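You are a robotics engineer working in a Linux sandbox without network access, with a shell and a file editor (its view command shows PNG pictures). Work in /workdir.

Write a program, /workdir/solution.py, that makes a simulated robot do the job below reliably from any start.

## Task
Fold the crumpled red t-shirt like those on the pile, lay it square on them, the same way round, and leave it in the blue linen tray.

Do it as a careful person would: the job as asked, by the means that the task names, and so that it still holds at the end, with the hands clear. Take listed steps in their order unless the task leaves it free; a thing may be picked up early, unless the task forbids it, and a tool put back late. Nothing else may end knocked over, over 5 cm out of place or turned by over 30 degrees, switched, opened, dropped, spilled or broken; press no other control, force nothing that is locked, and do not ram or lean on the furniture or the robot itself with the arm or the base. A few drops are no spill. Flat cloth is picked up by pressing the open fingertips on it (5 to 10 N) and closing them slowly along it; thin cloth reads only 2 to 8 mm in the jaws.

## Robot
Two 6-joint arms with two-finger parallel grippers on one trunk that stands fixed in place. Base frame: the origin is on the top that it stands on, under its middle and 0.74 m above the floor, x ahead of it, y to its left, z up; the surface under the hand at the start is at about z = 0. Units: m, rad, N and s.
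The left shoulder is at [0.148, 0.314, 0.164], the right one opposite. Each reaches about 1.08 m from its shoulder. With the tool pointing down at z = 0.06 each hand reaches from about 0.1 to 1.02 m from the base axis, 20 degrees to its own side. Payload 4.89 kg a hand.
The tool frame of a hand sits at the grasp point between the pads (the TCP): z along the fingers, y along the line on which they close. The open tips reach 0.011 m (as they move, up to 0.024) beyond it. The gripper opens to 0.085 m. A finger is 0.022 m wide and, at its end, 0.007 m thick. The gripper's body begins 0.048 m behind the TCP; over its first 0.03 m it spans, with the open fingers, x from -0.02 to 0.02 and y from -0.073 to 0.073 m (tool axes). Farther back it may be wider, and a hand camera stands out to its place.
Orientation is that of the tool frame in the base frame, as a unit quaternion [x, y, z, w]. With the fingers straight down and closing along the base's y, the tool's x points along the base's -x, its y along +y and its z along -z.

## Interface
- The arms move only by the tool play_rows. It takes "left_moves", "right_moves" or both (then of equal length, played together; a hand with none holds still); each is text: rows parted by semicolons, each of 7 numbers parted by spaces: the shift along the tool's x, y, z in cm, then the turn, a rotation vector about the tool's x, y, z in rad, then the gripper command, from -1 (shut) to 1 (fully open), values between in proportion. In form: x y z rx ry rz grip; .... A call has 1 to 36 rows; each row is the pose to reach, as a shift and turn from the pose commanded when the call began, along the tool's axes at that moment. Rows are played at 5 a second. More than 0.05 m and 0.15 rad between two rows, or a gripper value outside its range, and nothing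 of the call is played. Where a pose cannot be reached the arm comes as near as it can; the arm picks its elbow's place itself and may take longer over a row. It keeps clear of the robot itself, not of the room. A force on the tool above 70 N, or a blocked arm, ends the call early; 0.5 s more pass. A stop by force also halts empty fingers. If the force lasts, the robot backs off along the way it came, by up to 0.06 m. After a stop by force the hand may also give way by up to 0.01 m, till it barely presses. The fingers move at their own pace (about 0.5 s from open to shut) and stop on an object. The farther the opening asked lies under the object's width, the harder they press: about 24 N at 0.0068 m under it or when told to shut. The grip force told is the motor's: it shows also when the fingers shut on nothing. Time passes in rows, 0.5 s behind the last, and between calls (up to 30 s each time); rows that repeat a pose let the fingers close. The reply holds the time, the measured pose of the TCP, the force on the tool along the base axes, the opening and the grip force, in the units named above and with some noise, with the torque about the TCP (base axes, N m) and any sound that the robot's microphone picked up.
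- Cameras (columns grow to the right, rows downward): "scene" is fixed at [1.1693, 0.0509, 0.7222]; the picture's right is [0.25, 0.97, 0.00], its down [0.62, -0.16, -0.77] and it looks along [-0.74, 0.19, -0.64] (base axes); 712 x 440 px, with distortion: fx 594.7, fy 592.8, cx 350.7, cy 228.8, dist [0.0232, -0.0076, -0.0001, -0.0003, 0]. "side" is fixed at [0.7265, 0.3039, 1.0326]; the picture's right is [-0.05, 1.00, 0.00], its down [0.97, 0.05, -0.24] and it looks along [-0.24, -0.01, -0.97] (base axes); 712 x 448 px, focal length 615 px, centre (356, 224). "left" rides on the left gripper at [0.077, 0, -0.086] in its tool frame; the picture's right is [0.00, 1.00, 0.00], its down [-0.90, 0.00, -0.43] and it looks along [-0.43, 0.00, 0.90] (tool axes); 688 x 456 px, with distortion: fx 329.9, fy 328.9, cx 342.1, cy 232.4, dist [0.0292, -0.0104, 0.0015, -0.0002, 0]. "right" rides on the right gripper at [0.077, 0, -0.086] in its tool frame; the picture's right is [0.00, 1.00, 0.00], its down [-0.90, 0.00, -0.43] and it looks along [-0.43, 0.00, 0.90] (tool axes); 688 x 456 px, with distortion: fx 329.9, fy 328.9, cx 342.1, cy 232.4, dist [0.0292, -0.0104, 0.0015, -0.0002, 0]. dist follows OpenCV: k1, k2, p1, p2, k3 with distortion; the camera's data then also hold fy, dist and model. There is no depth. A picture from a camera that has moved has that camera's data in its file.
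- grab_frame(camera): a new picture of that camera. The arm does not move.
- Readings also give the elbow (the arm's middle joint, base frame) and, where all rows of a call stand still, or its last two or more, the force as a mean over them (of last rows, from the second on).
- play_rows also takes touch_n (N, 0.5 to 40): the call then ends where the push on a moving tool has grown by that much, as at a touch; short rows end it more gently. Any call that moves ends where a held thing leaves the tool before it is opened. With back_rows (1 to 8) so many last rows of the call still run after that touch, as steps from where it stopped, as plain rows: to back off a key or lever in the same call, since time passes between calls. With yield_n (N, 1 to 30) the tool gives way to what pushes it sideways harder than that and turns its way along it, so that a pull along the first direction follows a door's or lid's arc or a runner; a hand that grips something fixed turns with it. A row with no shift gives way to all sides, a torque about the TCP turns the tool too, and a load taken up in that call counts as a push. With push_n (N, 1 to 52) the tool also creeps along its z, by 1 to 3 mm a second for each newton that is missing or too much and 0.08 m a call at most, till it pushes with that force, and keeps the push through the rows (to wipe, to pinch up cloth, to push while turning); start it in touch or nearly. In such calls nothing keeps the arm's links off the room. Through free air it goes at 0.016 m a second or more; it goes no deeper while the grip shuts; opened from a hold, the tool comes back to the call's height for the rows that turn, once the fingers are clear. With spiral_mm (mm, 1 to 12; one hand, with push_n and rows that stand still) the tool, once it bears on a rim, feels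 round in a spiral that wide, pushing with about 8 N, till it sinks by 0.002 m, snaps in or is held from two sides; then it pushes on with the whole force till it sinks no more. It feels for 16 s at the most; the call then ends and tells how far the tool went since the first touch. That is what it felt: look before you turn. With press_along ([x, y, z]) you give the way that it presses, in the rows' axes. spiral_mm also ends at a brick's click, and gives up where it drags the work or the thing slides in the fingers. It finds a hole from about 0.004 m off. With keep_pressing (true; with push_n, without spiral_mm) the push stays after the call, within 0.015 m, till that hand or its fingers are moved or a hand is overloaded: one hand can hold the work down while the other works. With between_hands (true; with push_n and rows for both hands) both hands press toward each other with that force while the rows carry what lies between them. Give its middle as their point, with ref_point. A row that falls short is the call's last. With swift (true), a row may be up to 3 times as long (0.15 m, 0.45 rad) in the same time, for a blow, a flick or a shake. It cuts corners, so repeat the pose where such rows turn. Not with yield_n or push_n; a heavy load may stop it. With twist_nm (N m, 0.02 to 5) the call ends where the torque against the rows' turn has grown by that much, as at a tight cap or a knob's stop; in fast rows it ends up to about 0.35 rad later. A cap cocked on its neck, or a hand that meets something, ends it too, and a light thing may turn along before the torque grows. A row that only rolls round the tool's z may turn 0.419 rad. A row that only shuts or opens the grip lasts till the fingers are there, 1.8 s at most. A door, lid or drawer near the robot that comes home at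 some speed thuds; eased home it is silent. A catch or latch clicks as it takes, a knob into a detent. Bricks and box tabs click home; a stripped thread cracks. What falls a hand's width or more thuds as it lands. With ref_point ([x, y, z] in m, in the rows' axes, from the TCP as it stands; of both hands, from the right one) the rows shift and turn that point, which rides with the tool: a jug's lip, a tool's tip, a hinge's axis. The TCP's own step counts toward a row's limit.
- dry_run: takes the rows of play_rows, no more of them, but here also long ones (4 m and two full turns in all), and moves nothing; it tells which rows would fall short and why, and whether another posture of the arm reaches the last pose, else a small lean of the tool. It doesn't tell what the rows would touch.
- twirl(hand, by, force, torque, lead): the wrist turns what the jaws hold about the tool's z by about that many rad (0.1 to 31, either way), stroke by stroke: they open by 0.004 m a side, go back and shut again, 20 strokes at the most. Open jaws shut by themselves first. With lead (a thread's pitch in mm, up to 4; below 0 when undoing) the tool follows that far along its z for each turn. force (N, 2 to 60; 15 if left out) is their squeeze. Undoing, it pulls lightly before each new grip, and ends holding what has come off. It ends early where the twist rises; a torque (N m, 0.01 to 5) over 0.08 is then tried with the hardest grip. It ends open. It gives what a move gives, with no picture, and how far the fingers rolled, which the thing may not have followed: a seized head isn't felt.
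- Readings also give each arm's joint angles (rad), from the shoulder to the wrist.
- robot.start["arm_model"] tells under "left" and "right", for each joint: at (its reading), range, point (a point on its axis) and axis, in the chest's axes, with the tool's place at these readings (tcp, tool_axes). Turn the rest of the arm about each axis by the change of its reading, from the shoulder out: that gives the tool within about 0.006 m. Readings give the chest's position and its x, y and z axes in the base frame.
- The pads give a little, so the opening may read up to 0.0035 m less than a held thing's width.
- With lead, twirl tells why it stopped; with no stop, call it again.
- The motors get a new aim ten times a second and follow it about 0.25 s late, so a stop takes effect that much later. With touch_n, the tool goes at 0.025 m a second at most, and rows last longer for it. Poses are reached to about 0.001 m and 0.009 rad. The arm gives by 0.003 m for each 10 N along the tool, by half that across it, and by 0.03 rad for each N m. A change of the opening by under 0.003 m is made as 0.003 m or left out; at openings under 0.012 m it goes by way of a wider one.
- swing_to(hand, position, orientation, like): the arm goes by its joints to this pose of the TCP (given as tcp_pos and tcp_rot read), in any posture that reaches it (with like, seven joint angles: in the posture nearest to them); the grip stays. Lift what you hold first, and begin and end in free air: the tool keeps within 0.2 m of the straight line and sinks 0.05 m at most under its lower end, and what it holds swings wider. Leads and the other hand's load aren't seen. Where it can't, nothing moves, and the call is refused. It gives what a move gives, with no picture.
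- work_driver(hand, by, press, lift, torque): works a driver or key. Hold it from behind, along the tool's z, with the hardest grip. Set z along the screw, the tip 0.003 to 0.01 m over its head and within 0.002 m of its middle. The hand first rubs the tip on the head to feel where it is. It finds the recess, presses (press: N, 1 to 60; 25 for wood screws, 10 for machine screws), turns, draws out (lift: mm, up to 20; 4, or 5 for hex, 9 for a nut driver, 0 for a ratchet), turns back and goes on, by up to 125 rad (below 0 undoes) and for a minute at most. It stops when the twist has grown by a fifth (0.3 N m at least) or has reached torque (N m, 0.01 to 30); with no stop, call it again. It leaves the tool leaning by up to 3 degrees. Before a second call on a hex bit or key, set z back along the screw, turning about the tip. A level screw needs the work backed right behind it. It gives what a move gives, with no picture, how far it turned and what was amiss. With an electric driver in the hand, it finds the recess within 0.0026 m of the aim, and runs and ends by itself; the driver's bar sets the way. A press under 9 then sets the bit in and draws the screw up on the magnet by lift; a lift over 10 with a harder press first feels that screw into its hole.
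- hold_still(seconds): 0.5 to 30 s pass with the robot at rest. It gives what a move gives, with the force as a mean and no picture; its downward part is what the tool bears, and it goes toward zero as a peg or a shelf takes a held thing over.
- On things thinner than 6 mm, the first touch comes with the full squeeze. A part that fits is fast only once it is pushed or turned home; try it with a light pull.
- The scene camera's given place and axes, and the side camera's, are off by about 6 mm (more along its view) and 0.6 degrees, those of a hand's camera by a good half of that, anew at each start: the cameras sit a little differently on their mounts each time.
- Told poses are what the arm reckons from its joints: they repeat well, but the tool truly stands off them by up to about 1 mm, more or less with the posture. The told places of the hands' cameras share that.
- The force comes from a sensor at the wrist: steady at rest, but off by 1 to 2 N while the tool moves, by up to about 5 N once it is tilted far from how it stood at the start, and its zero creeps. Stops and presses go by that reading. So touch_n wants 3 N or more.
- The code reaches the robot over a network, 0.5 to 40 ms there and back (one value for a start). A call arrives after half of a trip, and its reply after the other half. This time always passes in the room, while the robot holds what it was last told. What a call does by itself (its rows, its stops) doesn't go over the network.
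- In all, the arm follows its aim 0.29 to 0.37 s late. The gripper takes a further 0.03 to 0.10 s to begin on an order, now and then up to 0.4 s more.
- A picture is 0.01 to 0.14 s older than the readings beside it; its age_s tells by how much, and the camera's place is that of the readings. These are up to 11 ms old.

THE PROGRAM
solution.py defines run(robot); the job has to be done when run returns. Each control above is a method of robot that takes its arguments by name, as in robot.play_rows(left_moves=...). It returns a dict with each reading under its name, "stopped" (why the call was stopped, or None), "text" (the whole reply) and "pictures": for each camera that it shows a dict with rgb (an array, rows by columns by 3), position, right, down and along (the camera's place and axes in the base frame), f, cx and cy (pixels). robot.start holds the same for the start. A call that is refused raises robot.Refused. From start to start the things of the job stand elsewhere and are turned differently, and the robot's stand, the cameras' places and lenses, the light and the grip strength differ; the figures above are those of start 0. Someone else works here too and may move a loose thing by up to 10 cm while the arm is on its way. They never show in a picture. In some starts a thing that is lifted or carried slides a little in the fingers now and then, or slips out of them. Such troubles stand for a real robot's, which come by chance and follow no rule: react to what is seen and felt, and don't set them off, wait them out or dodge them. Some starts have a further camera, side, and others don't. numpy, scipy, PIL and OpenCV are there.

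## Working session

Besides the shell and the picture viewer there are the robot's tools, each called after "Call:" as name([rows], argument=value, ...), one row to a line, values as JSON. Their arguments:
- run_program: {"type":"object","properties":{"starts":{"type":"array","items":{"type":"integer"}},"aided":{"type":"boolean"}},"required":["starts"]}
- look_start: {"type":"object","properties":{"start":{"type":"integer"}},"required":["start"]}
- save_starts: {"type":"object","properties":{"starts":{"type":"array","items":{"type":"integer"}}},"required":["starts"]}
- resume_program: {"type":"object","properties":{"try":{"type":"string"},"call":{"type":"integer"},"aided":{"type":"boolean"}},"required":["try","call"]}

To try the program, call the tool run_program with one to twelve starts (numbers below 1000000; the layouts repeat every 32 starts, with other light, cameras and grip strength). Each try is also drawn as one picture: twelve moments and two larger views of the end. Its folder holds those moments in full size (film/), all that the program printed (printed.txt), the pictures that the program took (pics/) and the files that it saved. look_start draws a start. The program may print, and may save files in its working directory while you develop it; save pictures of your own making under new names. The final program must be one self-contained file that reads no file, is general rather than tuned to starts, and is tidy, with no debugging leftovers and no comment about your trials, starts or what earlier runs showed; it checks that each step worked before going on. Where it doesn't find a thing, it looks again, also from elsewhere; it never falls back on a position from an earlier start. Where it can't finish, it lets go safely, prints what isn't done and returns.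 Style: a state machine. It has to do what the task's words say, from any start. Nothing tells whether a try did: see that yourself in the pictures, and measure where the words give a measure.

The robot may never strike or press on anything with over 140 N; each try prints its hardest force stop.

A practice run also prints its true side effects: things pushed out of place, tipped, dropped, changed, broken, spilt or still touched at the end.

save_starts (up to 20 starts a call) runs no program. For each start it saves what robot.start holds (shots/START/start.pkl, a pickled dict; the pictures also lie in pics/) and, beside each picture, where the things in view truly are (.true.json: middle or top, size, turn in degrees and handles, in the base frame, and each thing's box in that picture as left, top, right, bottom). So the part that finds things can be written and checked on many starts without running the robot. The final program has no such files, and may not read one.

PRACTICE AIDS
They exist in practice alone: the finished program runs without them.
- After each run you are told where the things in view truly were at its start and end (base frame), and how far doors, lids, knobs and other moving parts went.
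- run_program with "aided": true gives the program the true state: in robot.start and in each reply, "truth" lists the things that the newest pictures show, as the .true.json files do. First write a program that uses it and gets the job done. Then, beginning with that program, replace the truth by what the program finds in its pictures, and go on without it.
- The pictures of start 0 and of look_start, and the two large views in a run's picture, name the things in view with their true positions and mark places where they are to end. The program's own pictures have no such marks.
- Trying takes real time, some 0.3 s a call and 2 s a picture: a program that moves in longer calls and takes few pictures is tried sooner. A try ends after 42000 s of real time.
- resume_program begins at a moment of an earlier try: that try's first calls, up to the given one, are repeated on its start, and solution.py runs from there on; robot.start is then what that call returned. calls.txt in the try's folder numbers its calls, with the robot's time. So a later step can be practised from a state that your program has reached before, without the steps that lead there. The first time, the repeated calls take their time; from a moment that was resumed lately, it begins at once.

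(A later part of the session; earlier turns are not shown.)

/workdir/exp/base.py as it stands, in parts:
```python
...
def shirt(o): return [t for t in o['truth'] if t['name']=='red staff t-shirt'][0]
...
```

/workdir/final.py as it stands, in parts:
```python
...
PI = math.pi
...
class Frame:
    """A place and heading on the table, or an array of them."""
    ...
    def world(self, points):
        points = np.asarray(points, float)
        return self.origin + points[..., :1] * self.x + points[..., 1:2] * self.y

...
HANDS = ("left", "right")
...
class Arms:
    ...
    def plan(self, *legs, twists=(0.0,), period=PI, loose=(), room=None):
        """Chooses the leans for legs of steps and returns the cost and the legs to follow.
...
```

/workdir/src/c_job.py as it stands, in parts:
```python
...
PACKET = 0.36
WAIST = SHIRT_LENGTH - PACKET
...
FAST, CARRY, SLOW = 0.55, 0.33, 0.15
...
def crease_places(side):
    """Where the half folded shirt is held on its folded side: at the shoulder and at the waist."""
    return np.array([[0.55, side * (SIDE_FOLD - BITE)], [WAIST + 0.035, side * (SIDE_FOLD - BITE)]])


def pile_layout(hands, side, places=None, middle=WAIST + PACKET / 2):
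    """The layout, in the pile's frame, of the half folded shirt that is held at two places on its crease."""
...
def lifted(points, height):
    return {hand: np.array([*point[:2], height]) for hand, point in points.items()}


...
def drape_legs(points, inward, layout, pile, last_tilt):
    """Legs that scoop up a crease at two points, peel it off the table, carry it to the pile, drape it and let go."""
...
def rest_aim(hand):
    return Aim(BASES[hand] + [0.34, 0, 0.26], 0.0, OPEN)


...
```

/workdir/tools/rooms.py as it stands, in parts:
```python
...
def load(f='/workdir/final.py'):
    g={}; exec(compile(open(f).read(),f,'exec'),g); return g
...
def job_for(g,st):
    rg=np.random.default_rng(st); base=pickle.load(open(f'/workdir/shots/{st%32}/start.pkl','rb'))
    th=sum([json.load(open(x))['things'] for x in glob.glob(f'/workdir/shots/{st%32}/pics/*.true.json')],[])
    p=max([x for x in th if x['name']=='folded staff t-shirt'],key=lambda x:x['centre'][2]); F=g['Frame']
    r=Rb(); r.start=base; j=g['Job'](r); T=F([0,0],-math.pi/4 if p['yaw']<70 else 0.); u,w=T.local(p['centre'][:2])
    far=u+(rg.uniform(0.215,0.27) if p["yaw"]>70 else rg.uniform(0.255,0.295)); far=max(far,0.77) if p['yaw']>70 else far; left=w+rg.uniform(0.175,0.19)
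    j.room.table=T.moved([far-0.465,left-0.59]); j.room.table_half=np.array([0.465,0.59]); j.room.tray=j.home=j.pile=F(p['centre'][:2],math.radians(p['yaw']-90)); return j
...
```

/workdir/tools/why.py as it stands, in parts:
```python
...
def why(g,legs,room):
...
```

View /workdir/view/o.jpg

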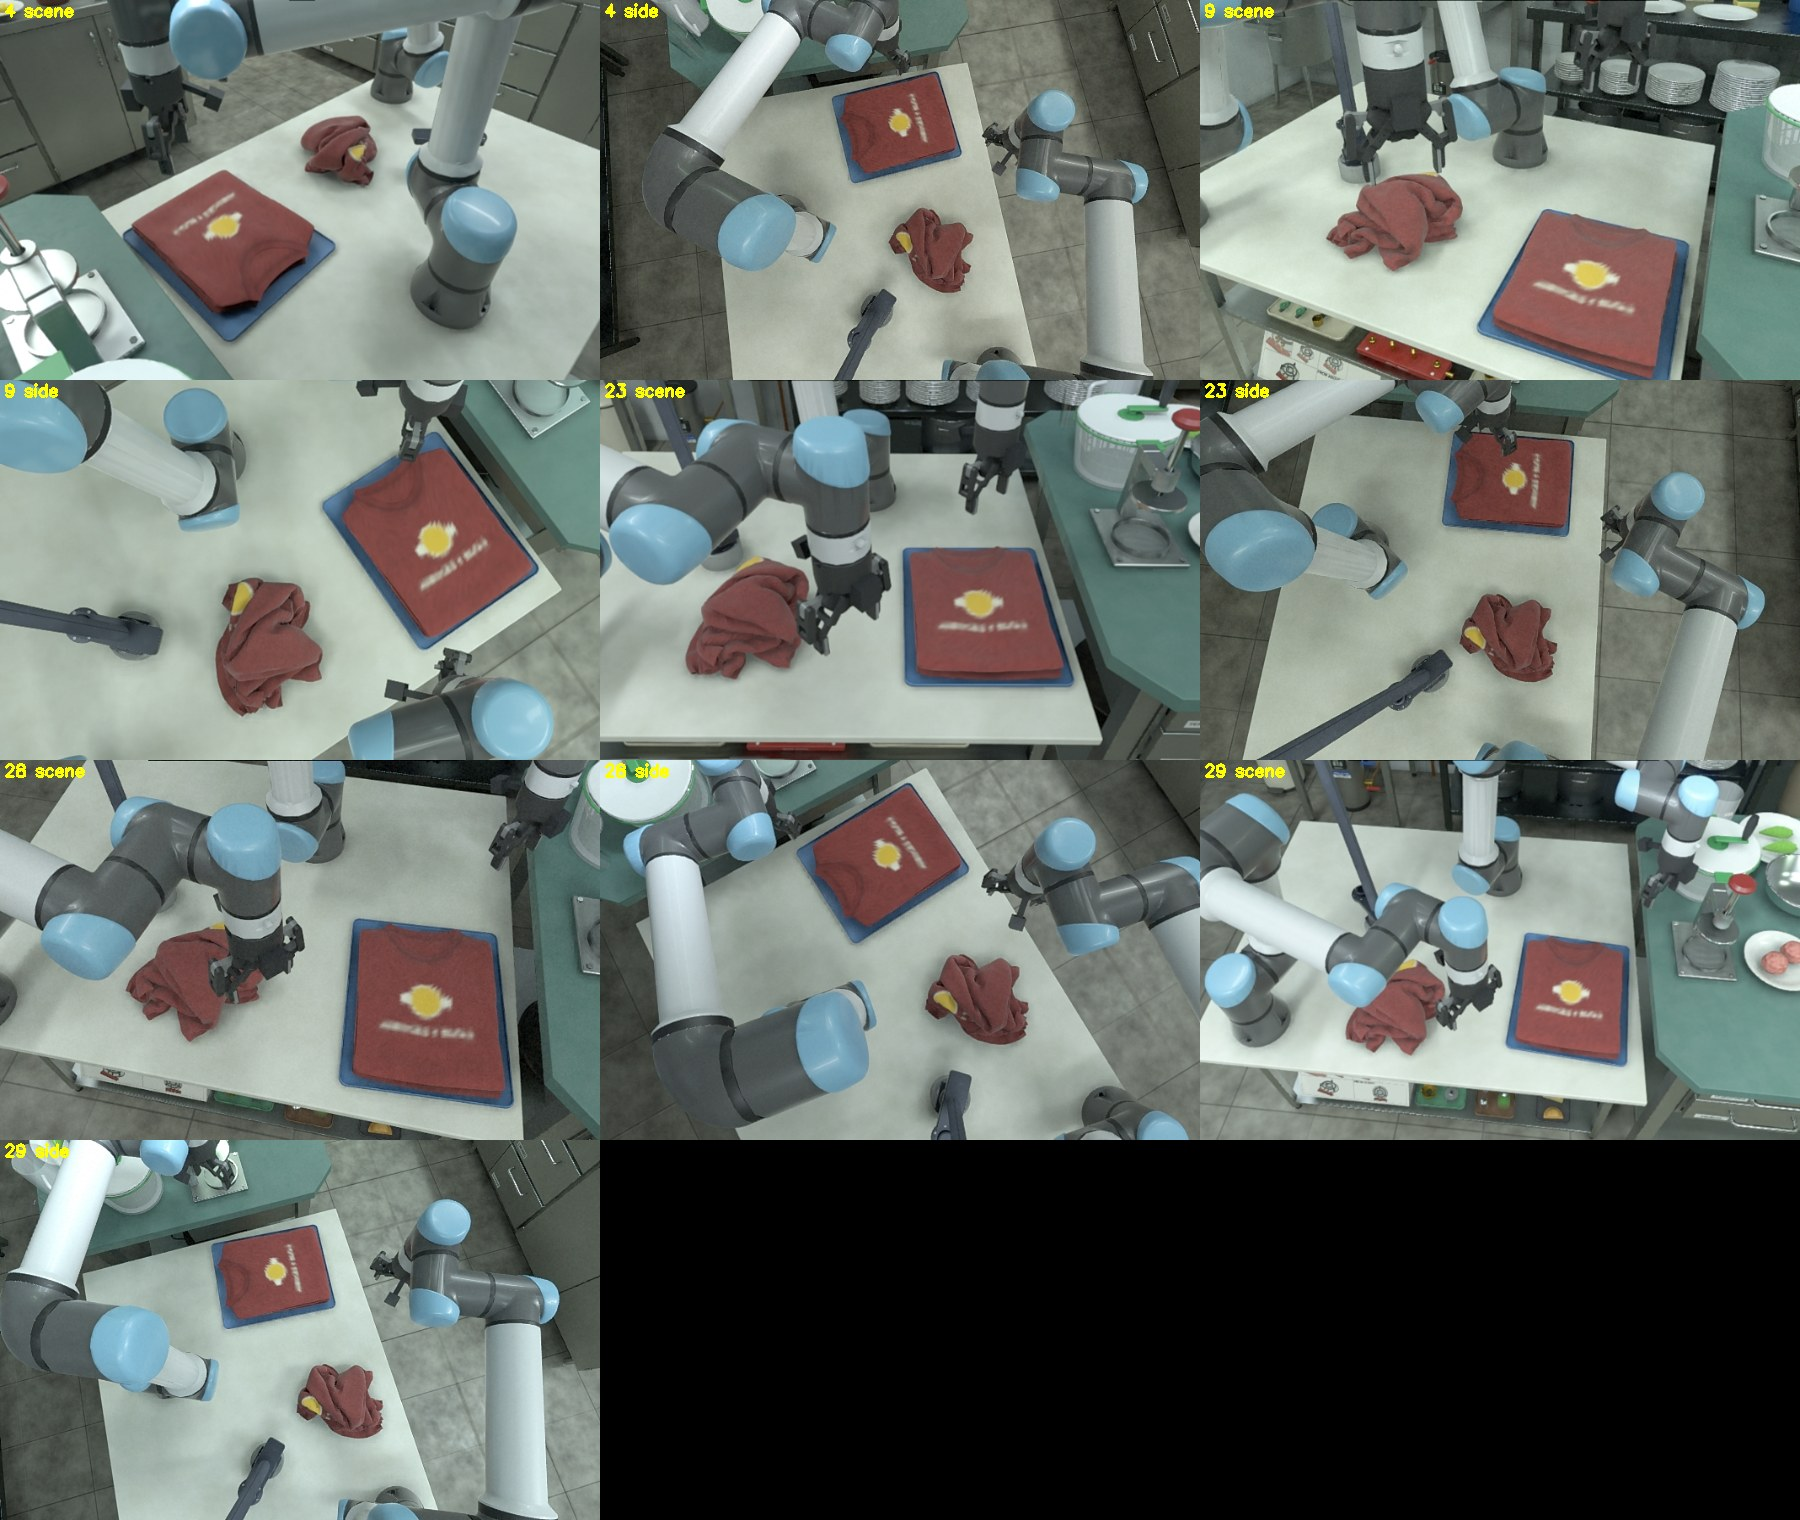

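```bash
cd /workdir; cat > /tmp/x.py <<'E'
import sys,glob,copy,time; sys.path.insert(0,'/workdir/tools'); from why import *
g=load(); globals().update({k:g[k] for k in g if not k.startswith('__')})
T=Frame([0,0],-PI/4)
g['ZIGZAG'][:]=[(CARRY, 0.035, 0.51), (0.2, 0.305, 0.298), (0.2, 0.145, 0.18), (0.2, 0.033, 0.067), (0.1, 0, 0.018)]
def test(st,uc,wh,ang,hands,tu,tw,tang,side=-1,show=False):
    j=job_for(g,st); 
    for h in HANDS: j.arms.pose[h]=np.array([*rest_aim(h).point,0,0,0,1.])
    j.shirt=Frame(T.world([uc,wh]),math.radians(ang)); j.side=side; j.grasps=crease_places(side); j.middle=WAIST+PACKET/2
    room=copy.copy(j.room); room.tray=pile=Frame(T.world([tu,tw]),math.radians(tang))
    points=lifted(dict(zip(hands,j.shirt.world(j.grasps))),0.0); layout=pile_layout(hands,j.side,j.grasps,j.middle); out=[]
    for tilt in (0.45,0):
        legs=drape_legs(points,-j.side*j.shirt.y,layout,pile,tilt)
        try: out.append(round(j.arms.plan(*legs,room=room,twists=(0,-.4,.4))[0],1))
        except NoWay: out.append(None)
    print(uc,wh,ang,hands[0],tu,tw,tang,out)
    if show: why(g,legs,room)
for hands in (HANDS,HANDS[::-1]):
    for uc,wh,ang in [(0.22,0.68,225),(0.26,0.7,215),(0.25,0.74,210)]:
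        for tu,tw,tang in [(0.165,0.585,-45),(0.25,0.585,-45),(0.25,0.56,-20)]:
            test(4,uc,wh,ang,hands,tu,tw,tang,show=(tu,ang)==(0.25,225) and tang==-45)
E
time python3 /tmp/x.py
```

```text
0.22 0.68 225 left 0.165 0.585 -45 [np.float64(15.6), np.float64(14.7)]
0.22 0.68 225 left 0.25 0.585 -45 [np.float64(15.1), np.float64(14.2)]
   left 0 TTT|TT|TTT...|....|...|
   left 3.1 TTT|TT|TTTTTT|TTTT|TTT|
   left -3.1 .ff|..|......|....|...|
   right 0 ...|..|.T....|....|...|
   right 3.1 TTT|TT|TTTTST|TTTT|TTT|
   right -3.1 ...|..|......|....|...|
0.22 0.68 225 left 0.25 0.56 -20 [np.float64(15.5), np.float64(14.1)]
0.26 0.7 215 left 0.165 0.585 -45 [None, None]
0.26 0.7 215 left 0.25 0.585 -45 [np.float64(32.7), np.float64(31.9)]
0.26 0.7 215 left 0.25 0.56 -20 [np.float64(33.4), np.float64(32.5)]
0.25 0.74 210 left 0.165 0.585 -45 [None, None]
0.25 0.74 210 left 0.25 0.585 -45 [None, None]
0.25 0.74 210 left 0.25 0.56 -20 [None, None]
0.22 0.68 225 right 0.165 0.585 -45 [np.float64(24.7), np.float64(26.6)]
0.22 0.68 225 right 0.25 0.585 -45 [np.float64(23.2), np.float64(23.6)]
   left 0 ...|..|......|....|...|
   left 3.1 TTT|TT|TTS...|....|...|
   left -3.1 .ff|..|....ST|S.TT|TT.|
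   right 0 ...|..|......|....|...|
   right 3.1 ...|..|......|....|...|
   right -3.1 TTT|TT|...TTT|TTTT|TTT|
0.22 0.68 225 right 0.25 0.56 -20 [np.float64(15.1), np.float64(15.8)]
0.26 0.7 215 right 0.165 0.585 -45 [None, None]
0.26 0.7 215 right 0.25 0.585 -45 [np.float64(24.8), np.float64(25.8)]
0.26 0.7 215 right 0.25 0.56 -20 [np.float64(17.7), np.float64(18.4)]
0.25 0.74 210 right 0.165 0.585 -45 [None, None]
0.25 0.74 210 right 0.25 0.585 -45 [np.float64(28.8), np.float64(30.4)]
0.25 0.74 210 right 0.25 0.56 -20 [np.float64(25.2), np.float64(24.4)]
real	1m18.024s
user	2m21.514s
sys	0m3.414s
```

```bash
cd /workdir; ls; wc -l src/*; cat build.sh real.sh; cat src/a_arms.py
```

```text
build.sh
devsol.py
exp
final.py
pics
real.sh
runs
shots
sim
solution.py
src
src_F
src_v1
src_v2
start0
tools
view
  457 src/a_arms.py
  375 src/b_eyes.py
  779 src/c_job.py
  123 src/dev.py
 1734 total
#!/bin/sh
cd /workdir/src; cat a_arms.py b_eyes.py c_job.py > /workdir/final.py; cat /workdir/final.py dev.py "$@" > /workdir/devsol.py
#!/bin/sh
# real.sh "DEV options" [extra src]
cd /workdir; o=$1; shift; ./build.sh "$@"; cp devsol.py solution.py; echo "DEV.update($o)" >> solution.py
"""Fold the crumpled red t-shirt and lay it square on the pile in the linen tray.

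The shirt is spread by holding it at two corners and drawing it over the table until it lies flat
on its face. One side is folded in and the hem is brought up to the shoulders. Lifted by the folded
side, it is then let down on the pile in a zigzag that tucks the other side under. Every state
begins with a look, and whatever goes wrong leads back to spreading.
"""
import copy
import itertools
import math
from collections import namedtuple
from functools import partial

import cv2
import numpy as np
from scipy.optimize import minimize
from scipy.spatial.transform import Rotation

PI = math.pi


class Trouble(Exception):
    """A step did not do what it should."""


class NoWay(Trouble):
    """The arms cannot make a move."""


# ---------------------------------------------------------------- plane geometry

def unit(angle):
    return np.stack([np.cos(angle), np.sin(angle)], -1)


def bearing(vector):
    return np.arctan2(vector[..., 1], vector[..., 0])


def length(vector):
    return np.linalg.norm(vector, axis=-1)


def wrap(angle, middle=0.0):
    return (angle - middle + PI) % (2 * PI) - PI + middle


class Frame:
    """A place and heading on the table, or an array of them."""

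    def __init__(self, origin, angle):
        self.origin, self.angle = np.asarray(origin, float), angle
        self.x, self.y = unit(angle), unit(angle + PI / 2)

    def world(self, points):
        points = np.asarray(points, float)
        return self.origin + points[..., :1] * self.x + points[..., 1:2] * self.y

    def local(self, points):
        offset = np.asarray(points, float)[..., :2] - self.origin
        return np.stack([(offset * self.x).sum(-1), (offset * self.y).sum(-1)], -1)

    def moved(self, shift):
        return Frame(self.world(shift), self.angle)


def outside_box(points, half):
    """Signed distance from a box that is centred on the origin."""
    excess = np.abs(points) - half
    return length(np.maximum(excess, 0)) + np.minimum(excess.max(-1), 0)


# ---------------------------------------------------------------- the things of the job

TRAY_HALF = np.array([0.195, 0.16])
TRAY_RIM = 0.009
PILE_HALF = np.array([0.186, 0.143])
PILE_TOP = 0.043
COUNTER_TOP, CLUTTER_TOP = 0.125, 0.4


def off_robot(points):
    """How far points on the table are from the feet of the robot's mast and arms."""
    return np.min([length(points) - 0.05] + [length(points - base[:2]) - 0.08 for base in BASES.values()], 0)


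class Room:
    """What the arms have to keep clear of. The tray's x points away from the collars."""

    def __init__(self, cameras):
        self.cameras = np.array(cameras).reshape(-1, 3)
        self.table = self.table_half = self.tray = None
        self.slack = 0.0

    def for_pushing(self):
        """The same room for a hand that has to touch the tray and come close to the counter."""
        room = copy.copy(self)
        room.tray, room.slack = None, 0.035
        return room

    def on_table(self, points):
        return -outside_box(self.table.local(points), self.table_half)

    def off_tray(self, points):
        return outside_box(self.tray.local(points), TRAY_HALF)

    def off_counter(self, points):
        """How far points are from the table's left edge, where a counter adjoins."""
        return self.table_half[1] - self.table.local(points)[..., 1]

    def free(self, points):
        """How far points lie inside the bare part of the table."""
        return np.min([self.on_table(points), self.off_tray(points), off_robot(points)], 0)

    def clearance(self, centres, radii):
        x, y, z = np.moveaxis(centres, -1, 0)
        gaps = [z, np.hypot(x + 0.1 * z, y) - 0.045]
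        gaps += [length(centres - camera) - 0.07 for camera in self.cameras]
        if self.tray is not None:
            gaps.append(np.hypot(np.maximum(self.off_tray(centres) + 0.012, 0), np.maximum(z - PILE_TOP, 0)))
        if self.table is not None:
            beside = self.off_counter(centres)
            gaps += [np.maximum(beside + self.slack, z - COUNTER_TOP), np.maximum(beside + 0.08, z - CLUTTER_TOP)]
        return np.min(gaps, 0) - radii


# ---------------------------------------------------------------- the arms

HANDS = ("left", "right")
OTHER = {"left": "right", "right": "left"}
BASES = {"left": np.array([0.06, 0.42, 0.164]), "right": np.array([0.06, -0.42, 0.164])}
UP = np.array([0.0, 0.0, 1.0])
DOWN = Rotation.from_quat([0, 1, 0, 0])
FINGERTIP = 0.022
OPEN, WIDE, AJAR, NARROW, SHUT = 1.0, 0.4, 0.0, -0.45, -1.0

# A pose is the fingertips' place, the hand's heading, its lean along and across that, and the grip.
YAW, PITCH, ROLL, GRIP = 3, 4, 5, 6
ANY_LEAN = np.array([lean for lean in itertools.product(np.arange(-4, 5) * 0.3, repeat=2)
                     if math.hypot(*lean) < 1.3])
BOTH_TIPS_DOWN = np.array([(pitch, 0.0) for pitch in np.arange(-5, 6) * 0.2])

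# An aim that rests has its lowest fingertip at the point's height, however the hand leans.
Aim = namedtuple("Aim", "point yaw grip leans rests", defaults=[ANY_LEAN, False])
Step = namedtuple("Step", "speed aims pause", defaults=[0.0])
Leg = namedtuple("Leg", "poses seconds")

GRIPPER = np.array([[0, 0, -0.07], [0, 0.045, -0.05], [0, -0.045, -0.05], [0.077, 0, -0.09],
                    [0, 0.02, -0.005], [0, -0.02, -0.005]])
RADII = np.repeat([0.075, 0.06, 0.065, 0.048, 0.046, 0.035, 0.028, 0.016], [2, 6, 2, 10, 6, 1, 3, 2])
MOVING = slice(5, -2)


def attitude(poses):
    zero = np.zeros(len(poses))
    turn = Rotation.from_rotvec(np.c_[zero, zero, poses[:, YAW]])
    return turn * Rotation.from_rotvec(np.c_[poses[:, ROLL], -poses[:, PITCH], zero]) * DOWN


def fingertips(poses):
    """The two outer corners at the end of each finger, for each pose."""
    half = 0.007 + 0.02125 * (poses[:, GRIP] + 1)
    ahead = np.interp(poses[:, GRIP], [-1, 0, 0.4, 0.65, 1], [0.024, 0.022, 0.0186, 0.0158, 0.011]) - FINGERTIP
    corners = np.stack([np.c_[x + 0 * half, y * half, ahead] for y in (1, -1) for x in (0.011, -0.011)], 1)
    return poses[:, None, :3] + corners @ attitude(poses).as_matrix().transpose(0, 2, 1)


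def aimed(aim):
    """The poses that serve an aim, one for each of its leans."""
    count = len(aim.leans)
    poses = np.c_[np.tile([*aim.point, aim.yaw], (count, 1)), aim.leans, np.full(count, aim.grip)]
    if aim.rests:
        poses[:, 2] += aim.point[2] - fingertips(poses)[..., 2].min(1)
    return poses


def arm_shape(hand, poses):
    """Centres of the spheres that cover the arm, and its leeway at each of its limits (1 is ample)."""
    axes = attitude(poses).as_matrix()
    along, base, inward = axes[:, :, 2], BASES[hand], 1 if hand == "right" else -1
    tcp = poses[:, :3] - FINGERTIP * along - base
    wrist = tcp - 0.242 * along
    radius = np.maximum(length(wrist[:, :2]), 0.134)
    azimuth = bearing(wrist) - inward * np.arcsin(0.1333 / radius)
    ahead = np.c_[unit(azimuth), 0 * azimuth]
    normal = np.cross(UP, ahead)
    link = np.cross(along, normal)
    spread = length(link)
    link /= spread[:, None] + 1e-9
    offset = inward * normal
    forearm = wrist - 0.0997 * link - 0.1333 * offset
    span = length(forearm)
    bend = np.arccos(np.clip((span ** 2 - 0.425 ** 2 - 0.3922 ** 2) / (2 * 0.425 * 0.3922), -1, 1))
    lift = (np.arctan2((forearm * ahead).sum(1), forearm[:, 2])
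            - np.arctan2(0.3922 * np.sin(bend), 0.425 + 0.3922 * np.cos(bend)))
    elbow = 0.425 * (np.sin(lift)[:, None] * ahead + np.cos(lift)[:, None] * UP)
    roll = wrap(np.arctan2((axes[:, :, 1] * link).sum(1), -(axes[:, :, 0] * link).sum(1)), azimuth - poses[:, YAW])
    links = [(0 * offset - 0.1 * UP, 0 * offset, 2), (0.138 * offset, elbow + 0.138 * offset, 6),
             (elbow + 0.07 * offset, elbow, 2), (0.85 * elbow + 0.15 * forearm, forearm, 7),
             (forearm + 0.045 * offset, forearm + 0.133 * offset, 3), (wrist - 0.05 * link, wrist, 2),
             (wrist + 0.04 * along, wrist + 0.15 * along, 4)]
    centres = [np.linspace(start, end, count, axis=1) for start, end, count in links]
    centres.append(tcp[:, None] + GRIPPER @ axes.transpose(0, 2, 1))
    centres = np.concatenate(centres, 1)
    itself = length(centres[:, -10:, None] - centres[:, None, :6]) - RADII[-10:, None] - RADII[:6]
    leeway = [(0.808 - span) / 0.04, (span - 0.2) / 0.06, (radius - 0.235) / 0.04, (spread - 0.3) / 0.2,
              (2.9 - np.abs(roll)) / 0.4, (itself.min((1, 2)) - 0.03) / 0.04]
    return centres + base, np.stack(leeway, 1)


def arm_gaps(left, right):
    """The least gap between every one of some shapes of the left arm and of the right one."""
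    a, b = (shapes.reshape(-1, 3).astype(np.float32) for shapes in (left, right))
    distance = np.sqrt(np.maximum((a * a).sum(1)[:, None] + (b * b).sum(1) - 2 * a @ b.T, 0))
    distance = distance.reshape(len(left), len(RADII), len(right), len(RADII))
    return ((distance - RADII.astype(np.float32)).min(3) - RADII[:, None]).min(1)


def strain(leeway):
    return np.where(leeway < 0, np.inf, 2 * np.clip(1 - leeway, 0, 1) ** 2)


def cheapest(costs, changes):
    """Dynamic programming over a chain of choices; changes holds one matrix for each axis of a cost."""
    totals = [costs[0]]
    for cost, change in zip(costs[1:], changes):
        total = totals[-1]
        for matrix in change:
            total = (total[..., None] + matrix.reshape(len(matrix), *[1] * (total.ndim - 1), -1)).min(0)
        totals.append(total + cost)
    picks = [np.unravel_index(totals[-1].argmin(), totals[-1].shape)]
    for total, change in zip(totals[-2::-1], changes[::-1]):
        total = total + sum(np.ix_(*[matrix[:, k] for matrix, k in zip(change, picks[-1])]))
        picks.append(np.unravel_index(total.argmin(), total.shape))
    return totals[-1].min(), picks[::-1]


class Course:
    """The leans open to one hand along a chain of aims."""

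    def __init__(self, hand, aims, room, extra):
        poses = [aimed(aim) for aim in aims]
        stacked = np.vstack(poses)
        shapes, leeway = arm_shape(hand, stacked)
        gap = room.clearance(shapes[:, MOVING], RADII[MOVING]).min(1)
        cost = strain(leeway).sum(1) + 0.3 * strain(gap / 0.015) + 0.5 * length(stacked[:, PITCH:GRIP]) ** 2
        cost[0] = extra
        cuts = np.cumsum([len(p) for p in poses])[:-1]
        keep = [np.isfinite(c) for c in np.split(cost, cuts)]
        self.cost = np.inf
        if all(k.any() for k in keep):
            self.poses, self.shapes, self.costs = ([part[k] for part, k in zip(np.split(whole, cuts), keep)]
                                                   for whole in (stacked, shapes, cost))
            self.changes = [0.25 * length(a[:, None, PITCH:GRIP] - b[:, PITCH:GRIP]) ** 2
                            / (length(a[0, :3] - b[0, :3]) + 0.003) for a, b in zip(self.poses, self.poses[1:])]
            self.cost = cheapest(self.costs, [[c] for c in self.changes])[0]


class Arms:
    """Plans and plays moves of both hands."""

    def __init__(self, robot, room):
        self.robot, self.room = robot, room
        self.pose, self.holding = {}, set()
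        self.read(robot.start)

    def read(self, reply):
        self.reply = reply
        for hand in HANDS:
            turn = Rotation.from_quat(reply[hand + "_tcp_rot"])
            point = np.array(reply[hand + "_tcp_pos"]) + turn.apply(FINGERTIP * UP)
            _, _, z, w = (turn * DOWN.inv()).as_quat()
            last = self.pose.get(hand, [0, 0, 0, bearing(point - BASES[hand]), 0, 0, OPEN])
            yaw = wrap(2 * math.atan2(z, w), last[YAW])
            roll, pitch, _ = (Rotation.from_rotvec(-yaw * UP) * turn * DOWN.inv()).as_rotvec()
            self.pose[hand] = np.array([*point, yaw, -pitch, roll, last[GRIP]])

    def point(self, hand):
        return self.pose[hand][:3].copy()

    def gap(self, hand):
        return self.reply[hand + "_finger_gap"]

    def lowest(self, hand):
        return fingertips(self.pose[hand][None])[0, :, 2].min()

    def backward(self, hand, distance):
        return attitude(self.pose[hand][None]).apply(-distance * UP)[0]

    def here(self, hand, shift=(0, 0, 0), grip=None):
        pose = self.pose[hand]
        return Aim(pose[:3] + shift, pose[YAW], pose[GRIP] if grip is None else grip, pose[None, PITCH:GRIP])

    def plan(self, *legs, twists=(0.0,), period=PI, loose=(), room=None):
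        """Chooses the leans for legs of steps and returns the cost and the legs to follow.

        A hand that holds nothing, or is named as loose, may have one of the twists and any number of
        periods added to its yaws. The others keep the twist that they have toward their first aim.
        """
        steps = [step for leg in legs for step in leg]
        ends = {}
        for hand in HANDS:
            pose = self.pose[hand]
            ends[hand] = [Aim(pose[:3], pose[YAW], pose[GRIP], pose[None, PITCH:GRIP])]
            for step in steps:
                ends[hand].append(step.aims.get(hand, ends[hand][-1]))
        counts = [max(math.ceil(max(length(np.subtract(aims[k + 1].point, aims[k].point)) / 0.14,
                                    3 if k == 0 else abs(aims[k + 1].yaw - aims[k].yaw) / 0.6, 1))
                      for aims in ends.values()) for k in range(len(steps))]
        bound = self.holding - set(loose)
        options = [self.courses(hand, ends[hand], counts, twists, period, hand in bound, room or self.room)
                   for hand in HANDS]
        best = (np.inf,)
        for left, right in sorted(itertools.product(*options), key=lambda pair: pair[0].cost + pair[1].cost)[:12]:
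            if left.cost + right.cost > best[0] - 1:
                break
            costs = [a[:, None] + b + 2 * strain((arm_gaps(p, q) - 0.01) / 0.05) if k else a[:, None] + b
                     for k, (a, b, p, q) in enumerate(zip(left.costs, right.costs, left.shapes, right.shapes))]
            cost, picks = cheapest(costs, list(zip(left.changes, right.changes)))
            if cost < best[0]:
                best = cost, np.array([[p[i], q[j]] for p, q, (i, j) in zip(left.poses, right.poses, picks)])
        if len(best) == 1:
            raise NoWay("the arms cannot make the move")
        return best[0], self.timed(best[1], legs, counts)

    @staticmethod
    def courses(hand, ends, counts, twists, period, bound, room):
        moved = [aim is not ends[0] for aim in ends]
        if not any(moved):
            turns = [(0.0, 0.0)]
        else:
            first = ends[moved.index(True)]
            if bound:
                turns = [(ends[0].yaw - first.yaw, 0.0)]
            else:
                middle = bearing(np.asarray(first.point) - BASES[hand])
                turns = [(twist + k * period, 2 * abs(twist) + 0.3 * abs(first.yaw + twist + k * period - ends[0].yaw))
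                         for twist in twists for k in range(-4, 5)
                         if abs(first.yaw + twist + k * period - middle) < 3.2]
        found = []
        for turn, extra in turns:
            turned = [aim._replace(yaw=aim.yaw + turn, leans=aim.leans * (-1) ** round(turn / PI)) if flag else aim
                      for aim, flag in zip(ends, moved)]
            chain = turned[:1]
            for a, b, count in zip(turned, turned[1:], counts):
                far = length(np.subtract(a.point, b.point)) > 0.06 or abs(a.yaw - b.yaw) > 0.3
                for share in np.arange(1, count) / count:
                    point, yaw = (np.multiply(p, 1 - share) + np.multiply(q, share) for p, q in zip(a[:2], b[:2]))
                    chain.append(Aim(point, yaw, b.grip, np.vstack([ANY_LEAN] * int(far) + [a.leans[:1], b.leans])))
                chain.append(b)
            found.append(Course(hand, chain, room, extra))
        return [course for course in found if course.cost < np.inf]

    @staticmethod
    def timed(nodes, legs, counts):
        done, counts, result = 0, iter(counts), []
        for leg in legs:
            poses, seconds = [nodes[done]], [0.0]
            for step in leg:
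                for _ in range(next(counts)):
                    done += 1
                    change = nodes[done] - poses[-1]
                    turn = length(change[:, YAW:GRIP]).max()
                    seconds.append(max(length(change[:, :3]).max() / step.speed, turn / 1.4, 0.01))
                    poses.append(nodes[done])
                if step.pause:
                    poses.append(poses[-1])
                    seconds.append(step.pause)
            result.append(Leg(np.array(poses), np.cumsum(seconds)))
        return result

    def follow(self, leg, **options):
        count = math.ceil(leg.seconds[-1] / 0.2)
        times = np.arange(1, count + 1) / count * leg.seconds[-1]
        nodes = np.array([[self.pose[hand] for hand in HANDS], *leg.poses[1:]]).reshape(len(leg.poses), -1)
        rows = np.array([np.interp(times, leg.seconds, column) for column in nodes.T]).T.reshape(count, 2, -1)
        shapes = [arm_shape(hand, rows[:, k])[0] for k, hand in enumerate(HANDS)]
        if np.diag(arm_gaps(*shapes)).min() < -0.005:
            raise NoWay("the arms would meet")
        for first in range(0, count, 36):
            stopped = self.play({hand: rows[first:first + 36, k] for k, hand in enumerate(HANDS)}, **options)
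            if stopped:
                return stopped
        if max(length(self.point(hand) - rows[-1, k, :3]) for k, hand in enumerate(HANDS)) > 0.02:
            raise Trouble("an arm fell short")
        return None

    def go(self, *steps, **options):
        self.follow(self.plan(steps, **options)[1][0])

    def play(self, rows, **options):
        """Plays rows of poses for some hands; returns why a touch ended them, if one did."""
        for hand, poses in rows.items():
            poses = np.vstack([self.pose[hand], poses])
            turns = attitude(poses)
            tcp = poses[:, :3] - turns.apply(FINGERTIP * UP)
            back = turns[0].inv()
            table = np.c_[100 * back.apply(tcp - tcp[0]), (back * turns).as_rotvec(), poses[:, GRIP].clip(-1, 1)]
            options[hand + "_moves"] = "; ".join(" ".join(f"{v:.4f}" for v in row) for row in table[1:])
            if length(np.diff(tcp, axis=0)).max() > 0.049 or (turns[:-1].inv() * turns[1:]).magnitude().max() > 0.145:
                options["swift"] = True
        try:
            reply = self.robot.play_rows(**options)
        except self.robot.Refused as refusal:
            raise NoWay(f"a move was refused: {refusal}") from refusal
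        for hand, poses in rows.items():
            self.pose[hand] = poses[-1]
        self.read(reply)
        lost = {hand for hand in self.holding if self.gap(hand) < 0.0012}
        self.holding -= lost
        if lost:
            raise Trouble("the cloth slipped out of the " + " and the ".join(sorted(lost)) + " hand")
        if reply["stopped"] and ("touch_n" not in options or "limit" in reply["stopped"]):
            raise Trouble(reply["stopped"])
        return reply["stopped"]

    def still(self, hands, grips, rises=0.0):
        """Rows that work the fingers and at most raise the hands a little."""
        rows = {hand: np.tile(self.pose[hand], (len(grips), 1)) for hand in hands}
        for poses in rows.values():
            poses[:, GRIP] = grips
            poses[:, 2] += rises
        return rows

    def closing(self, hand, press):
        """Rows that shut a resting hand while its lowest fingertip goes on pressing.

        Where the fingers stand at different heights, the upper one keeps its place and the lower one sweeps up to it.
        """
        grips = np.r_[np.linspace(self.pose[hand][GRIP], -0.6, 4 + int(self.pose[hand][GRIP] > 0.2) * 2), SHUT, SHUT]
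        poses = self.still([hand], grips)[hand]
        tips = fingertips(poses)
        upper = tips[:, tips[0, :, 2].argmax()]
        if np.ptp(tips[0, ::2, 2]) > 0.01:
            poses[:, :2] += upper[0, :2] - upper[:, :2]
            poses[1:-1, GRIP] = grips[:-2]
        lowest = tips[..., 2].min(1)
        poses[:, 2] += lowest[0] - lowest + np.clip(0.0003 * (self.reply[hand + "_force"][2] - press), -0.002, 0.01)
        return poses

    def pinch(self, hands, press=7):
        """Closes fingers that rest on the cloth; those that catch nothing try again, feeling for the pressure."""
        self.play({hand: self.closing(hand, press) for hand in hands})
        for again in (True, False):
            self.holding |= {hand for hand in hands if self.gap(hand) > 0.0014}
            hands = [hand for hand in hands if hand not in self.holding]
            if not hands:
                return
            if again:
                self.play(self.still(hands, [AJAR] * 3, [0.008, 0.008, 0]))
                self.play(self.still(hands, [AJAR] * 3 + [SHUT]), push_n=7)
        raise Trouble("a pinch caught no cloth")

    def release(self, hands=HANDS, rise=0.11):
        """Opens the fingers and raises them clear."""
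        self.holding -= set(hands)
        self.play(self.still(hands, [AJAR] * 5, rise * np.array([0, 0.04, 0.27, 0.64, 1])))
```

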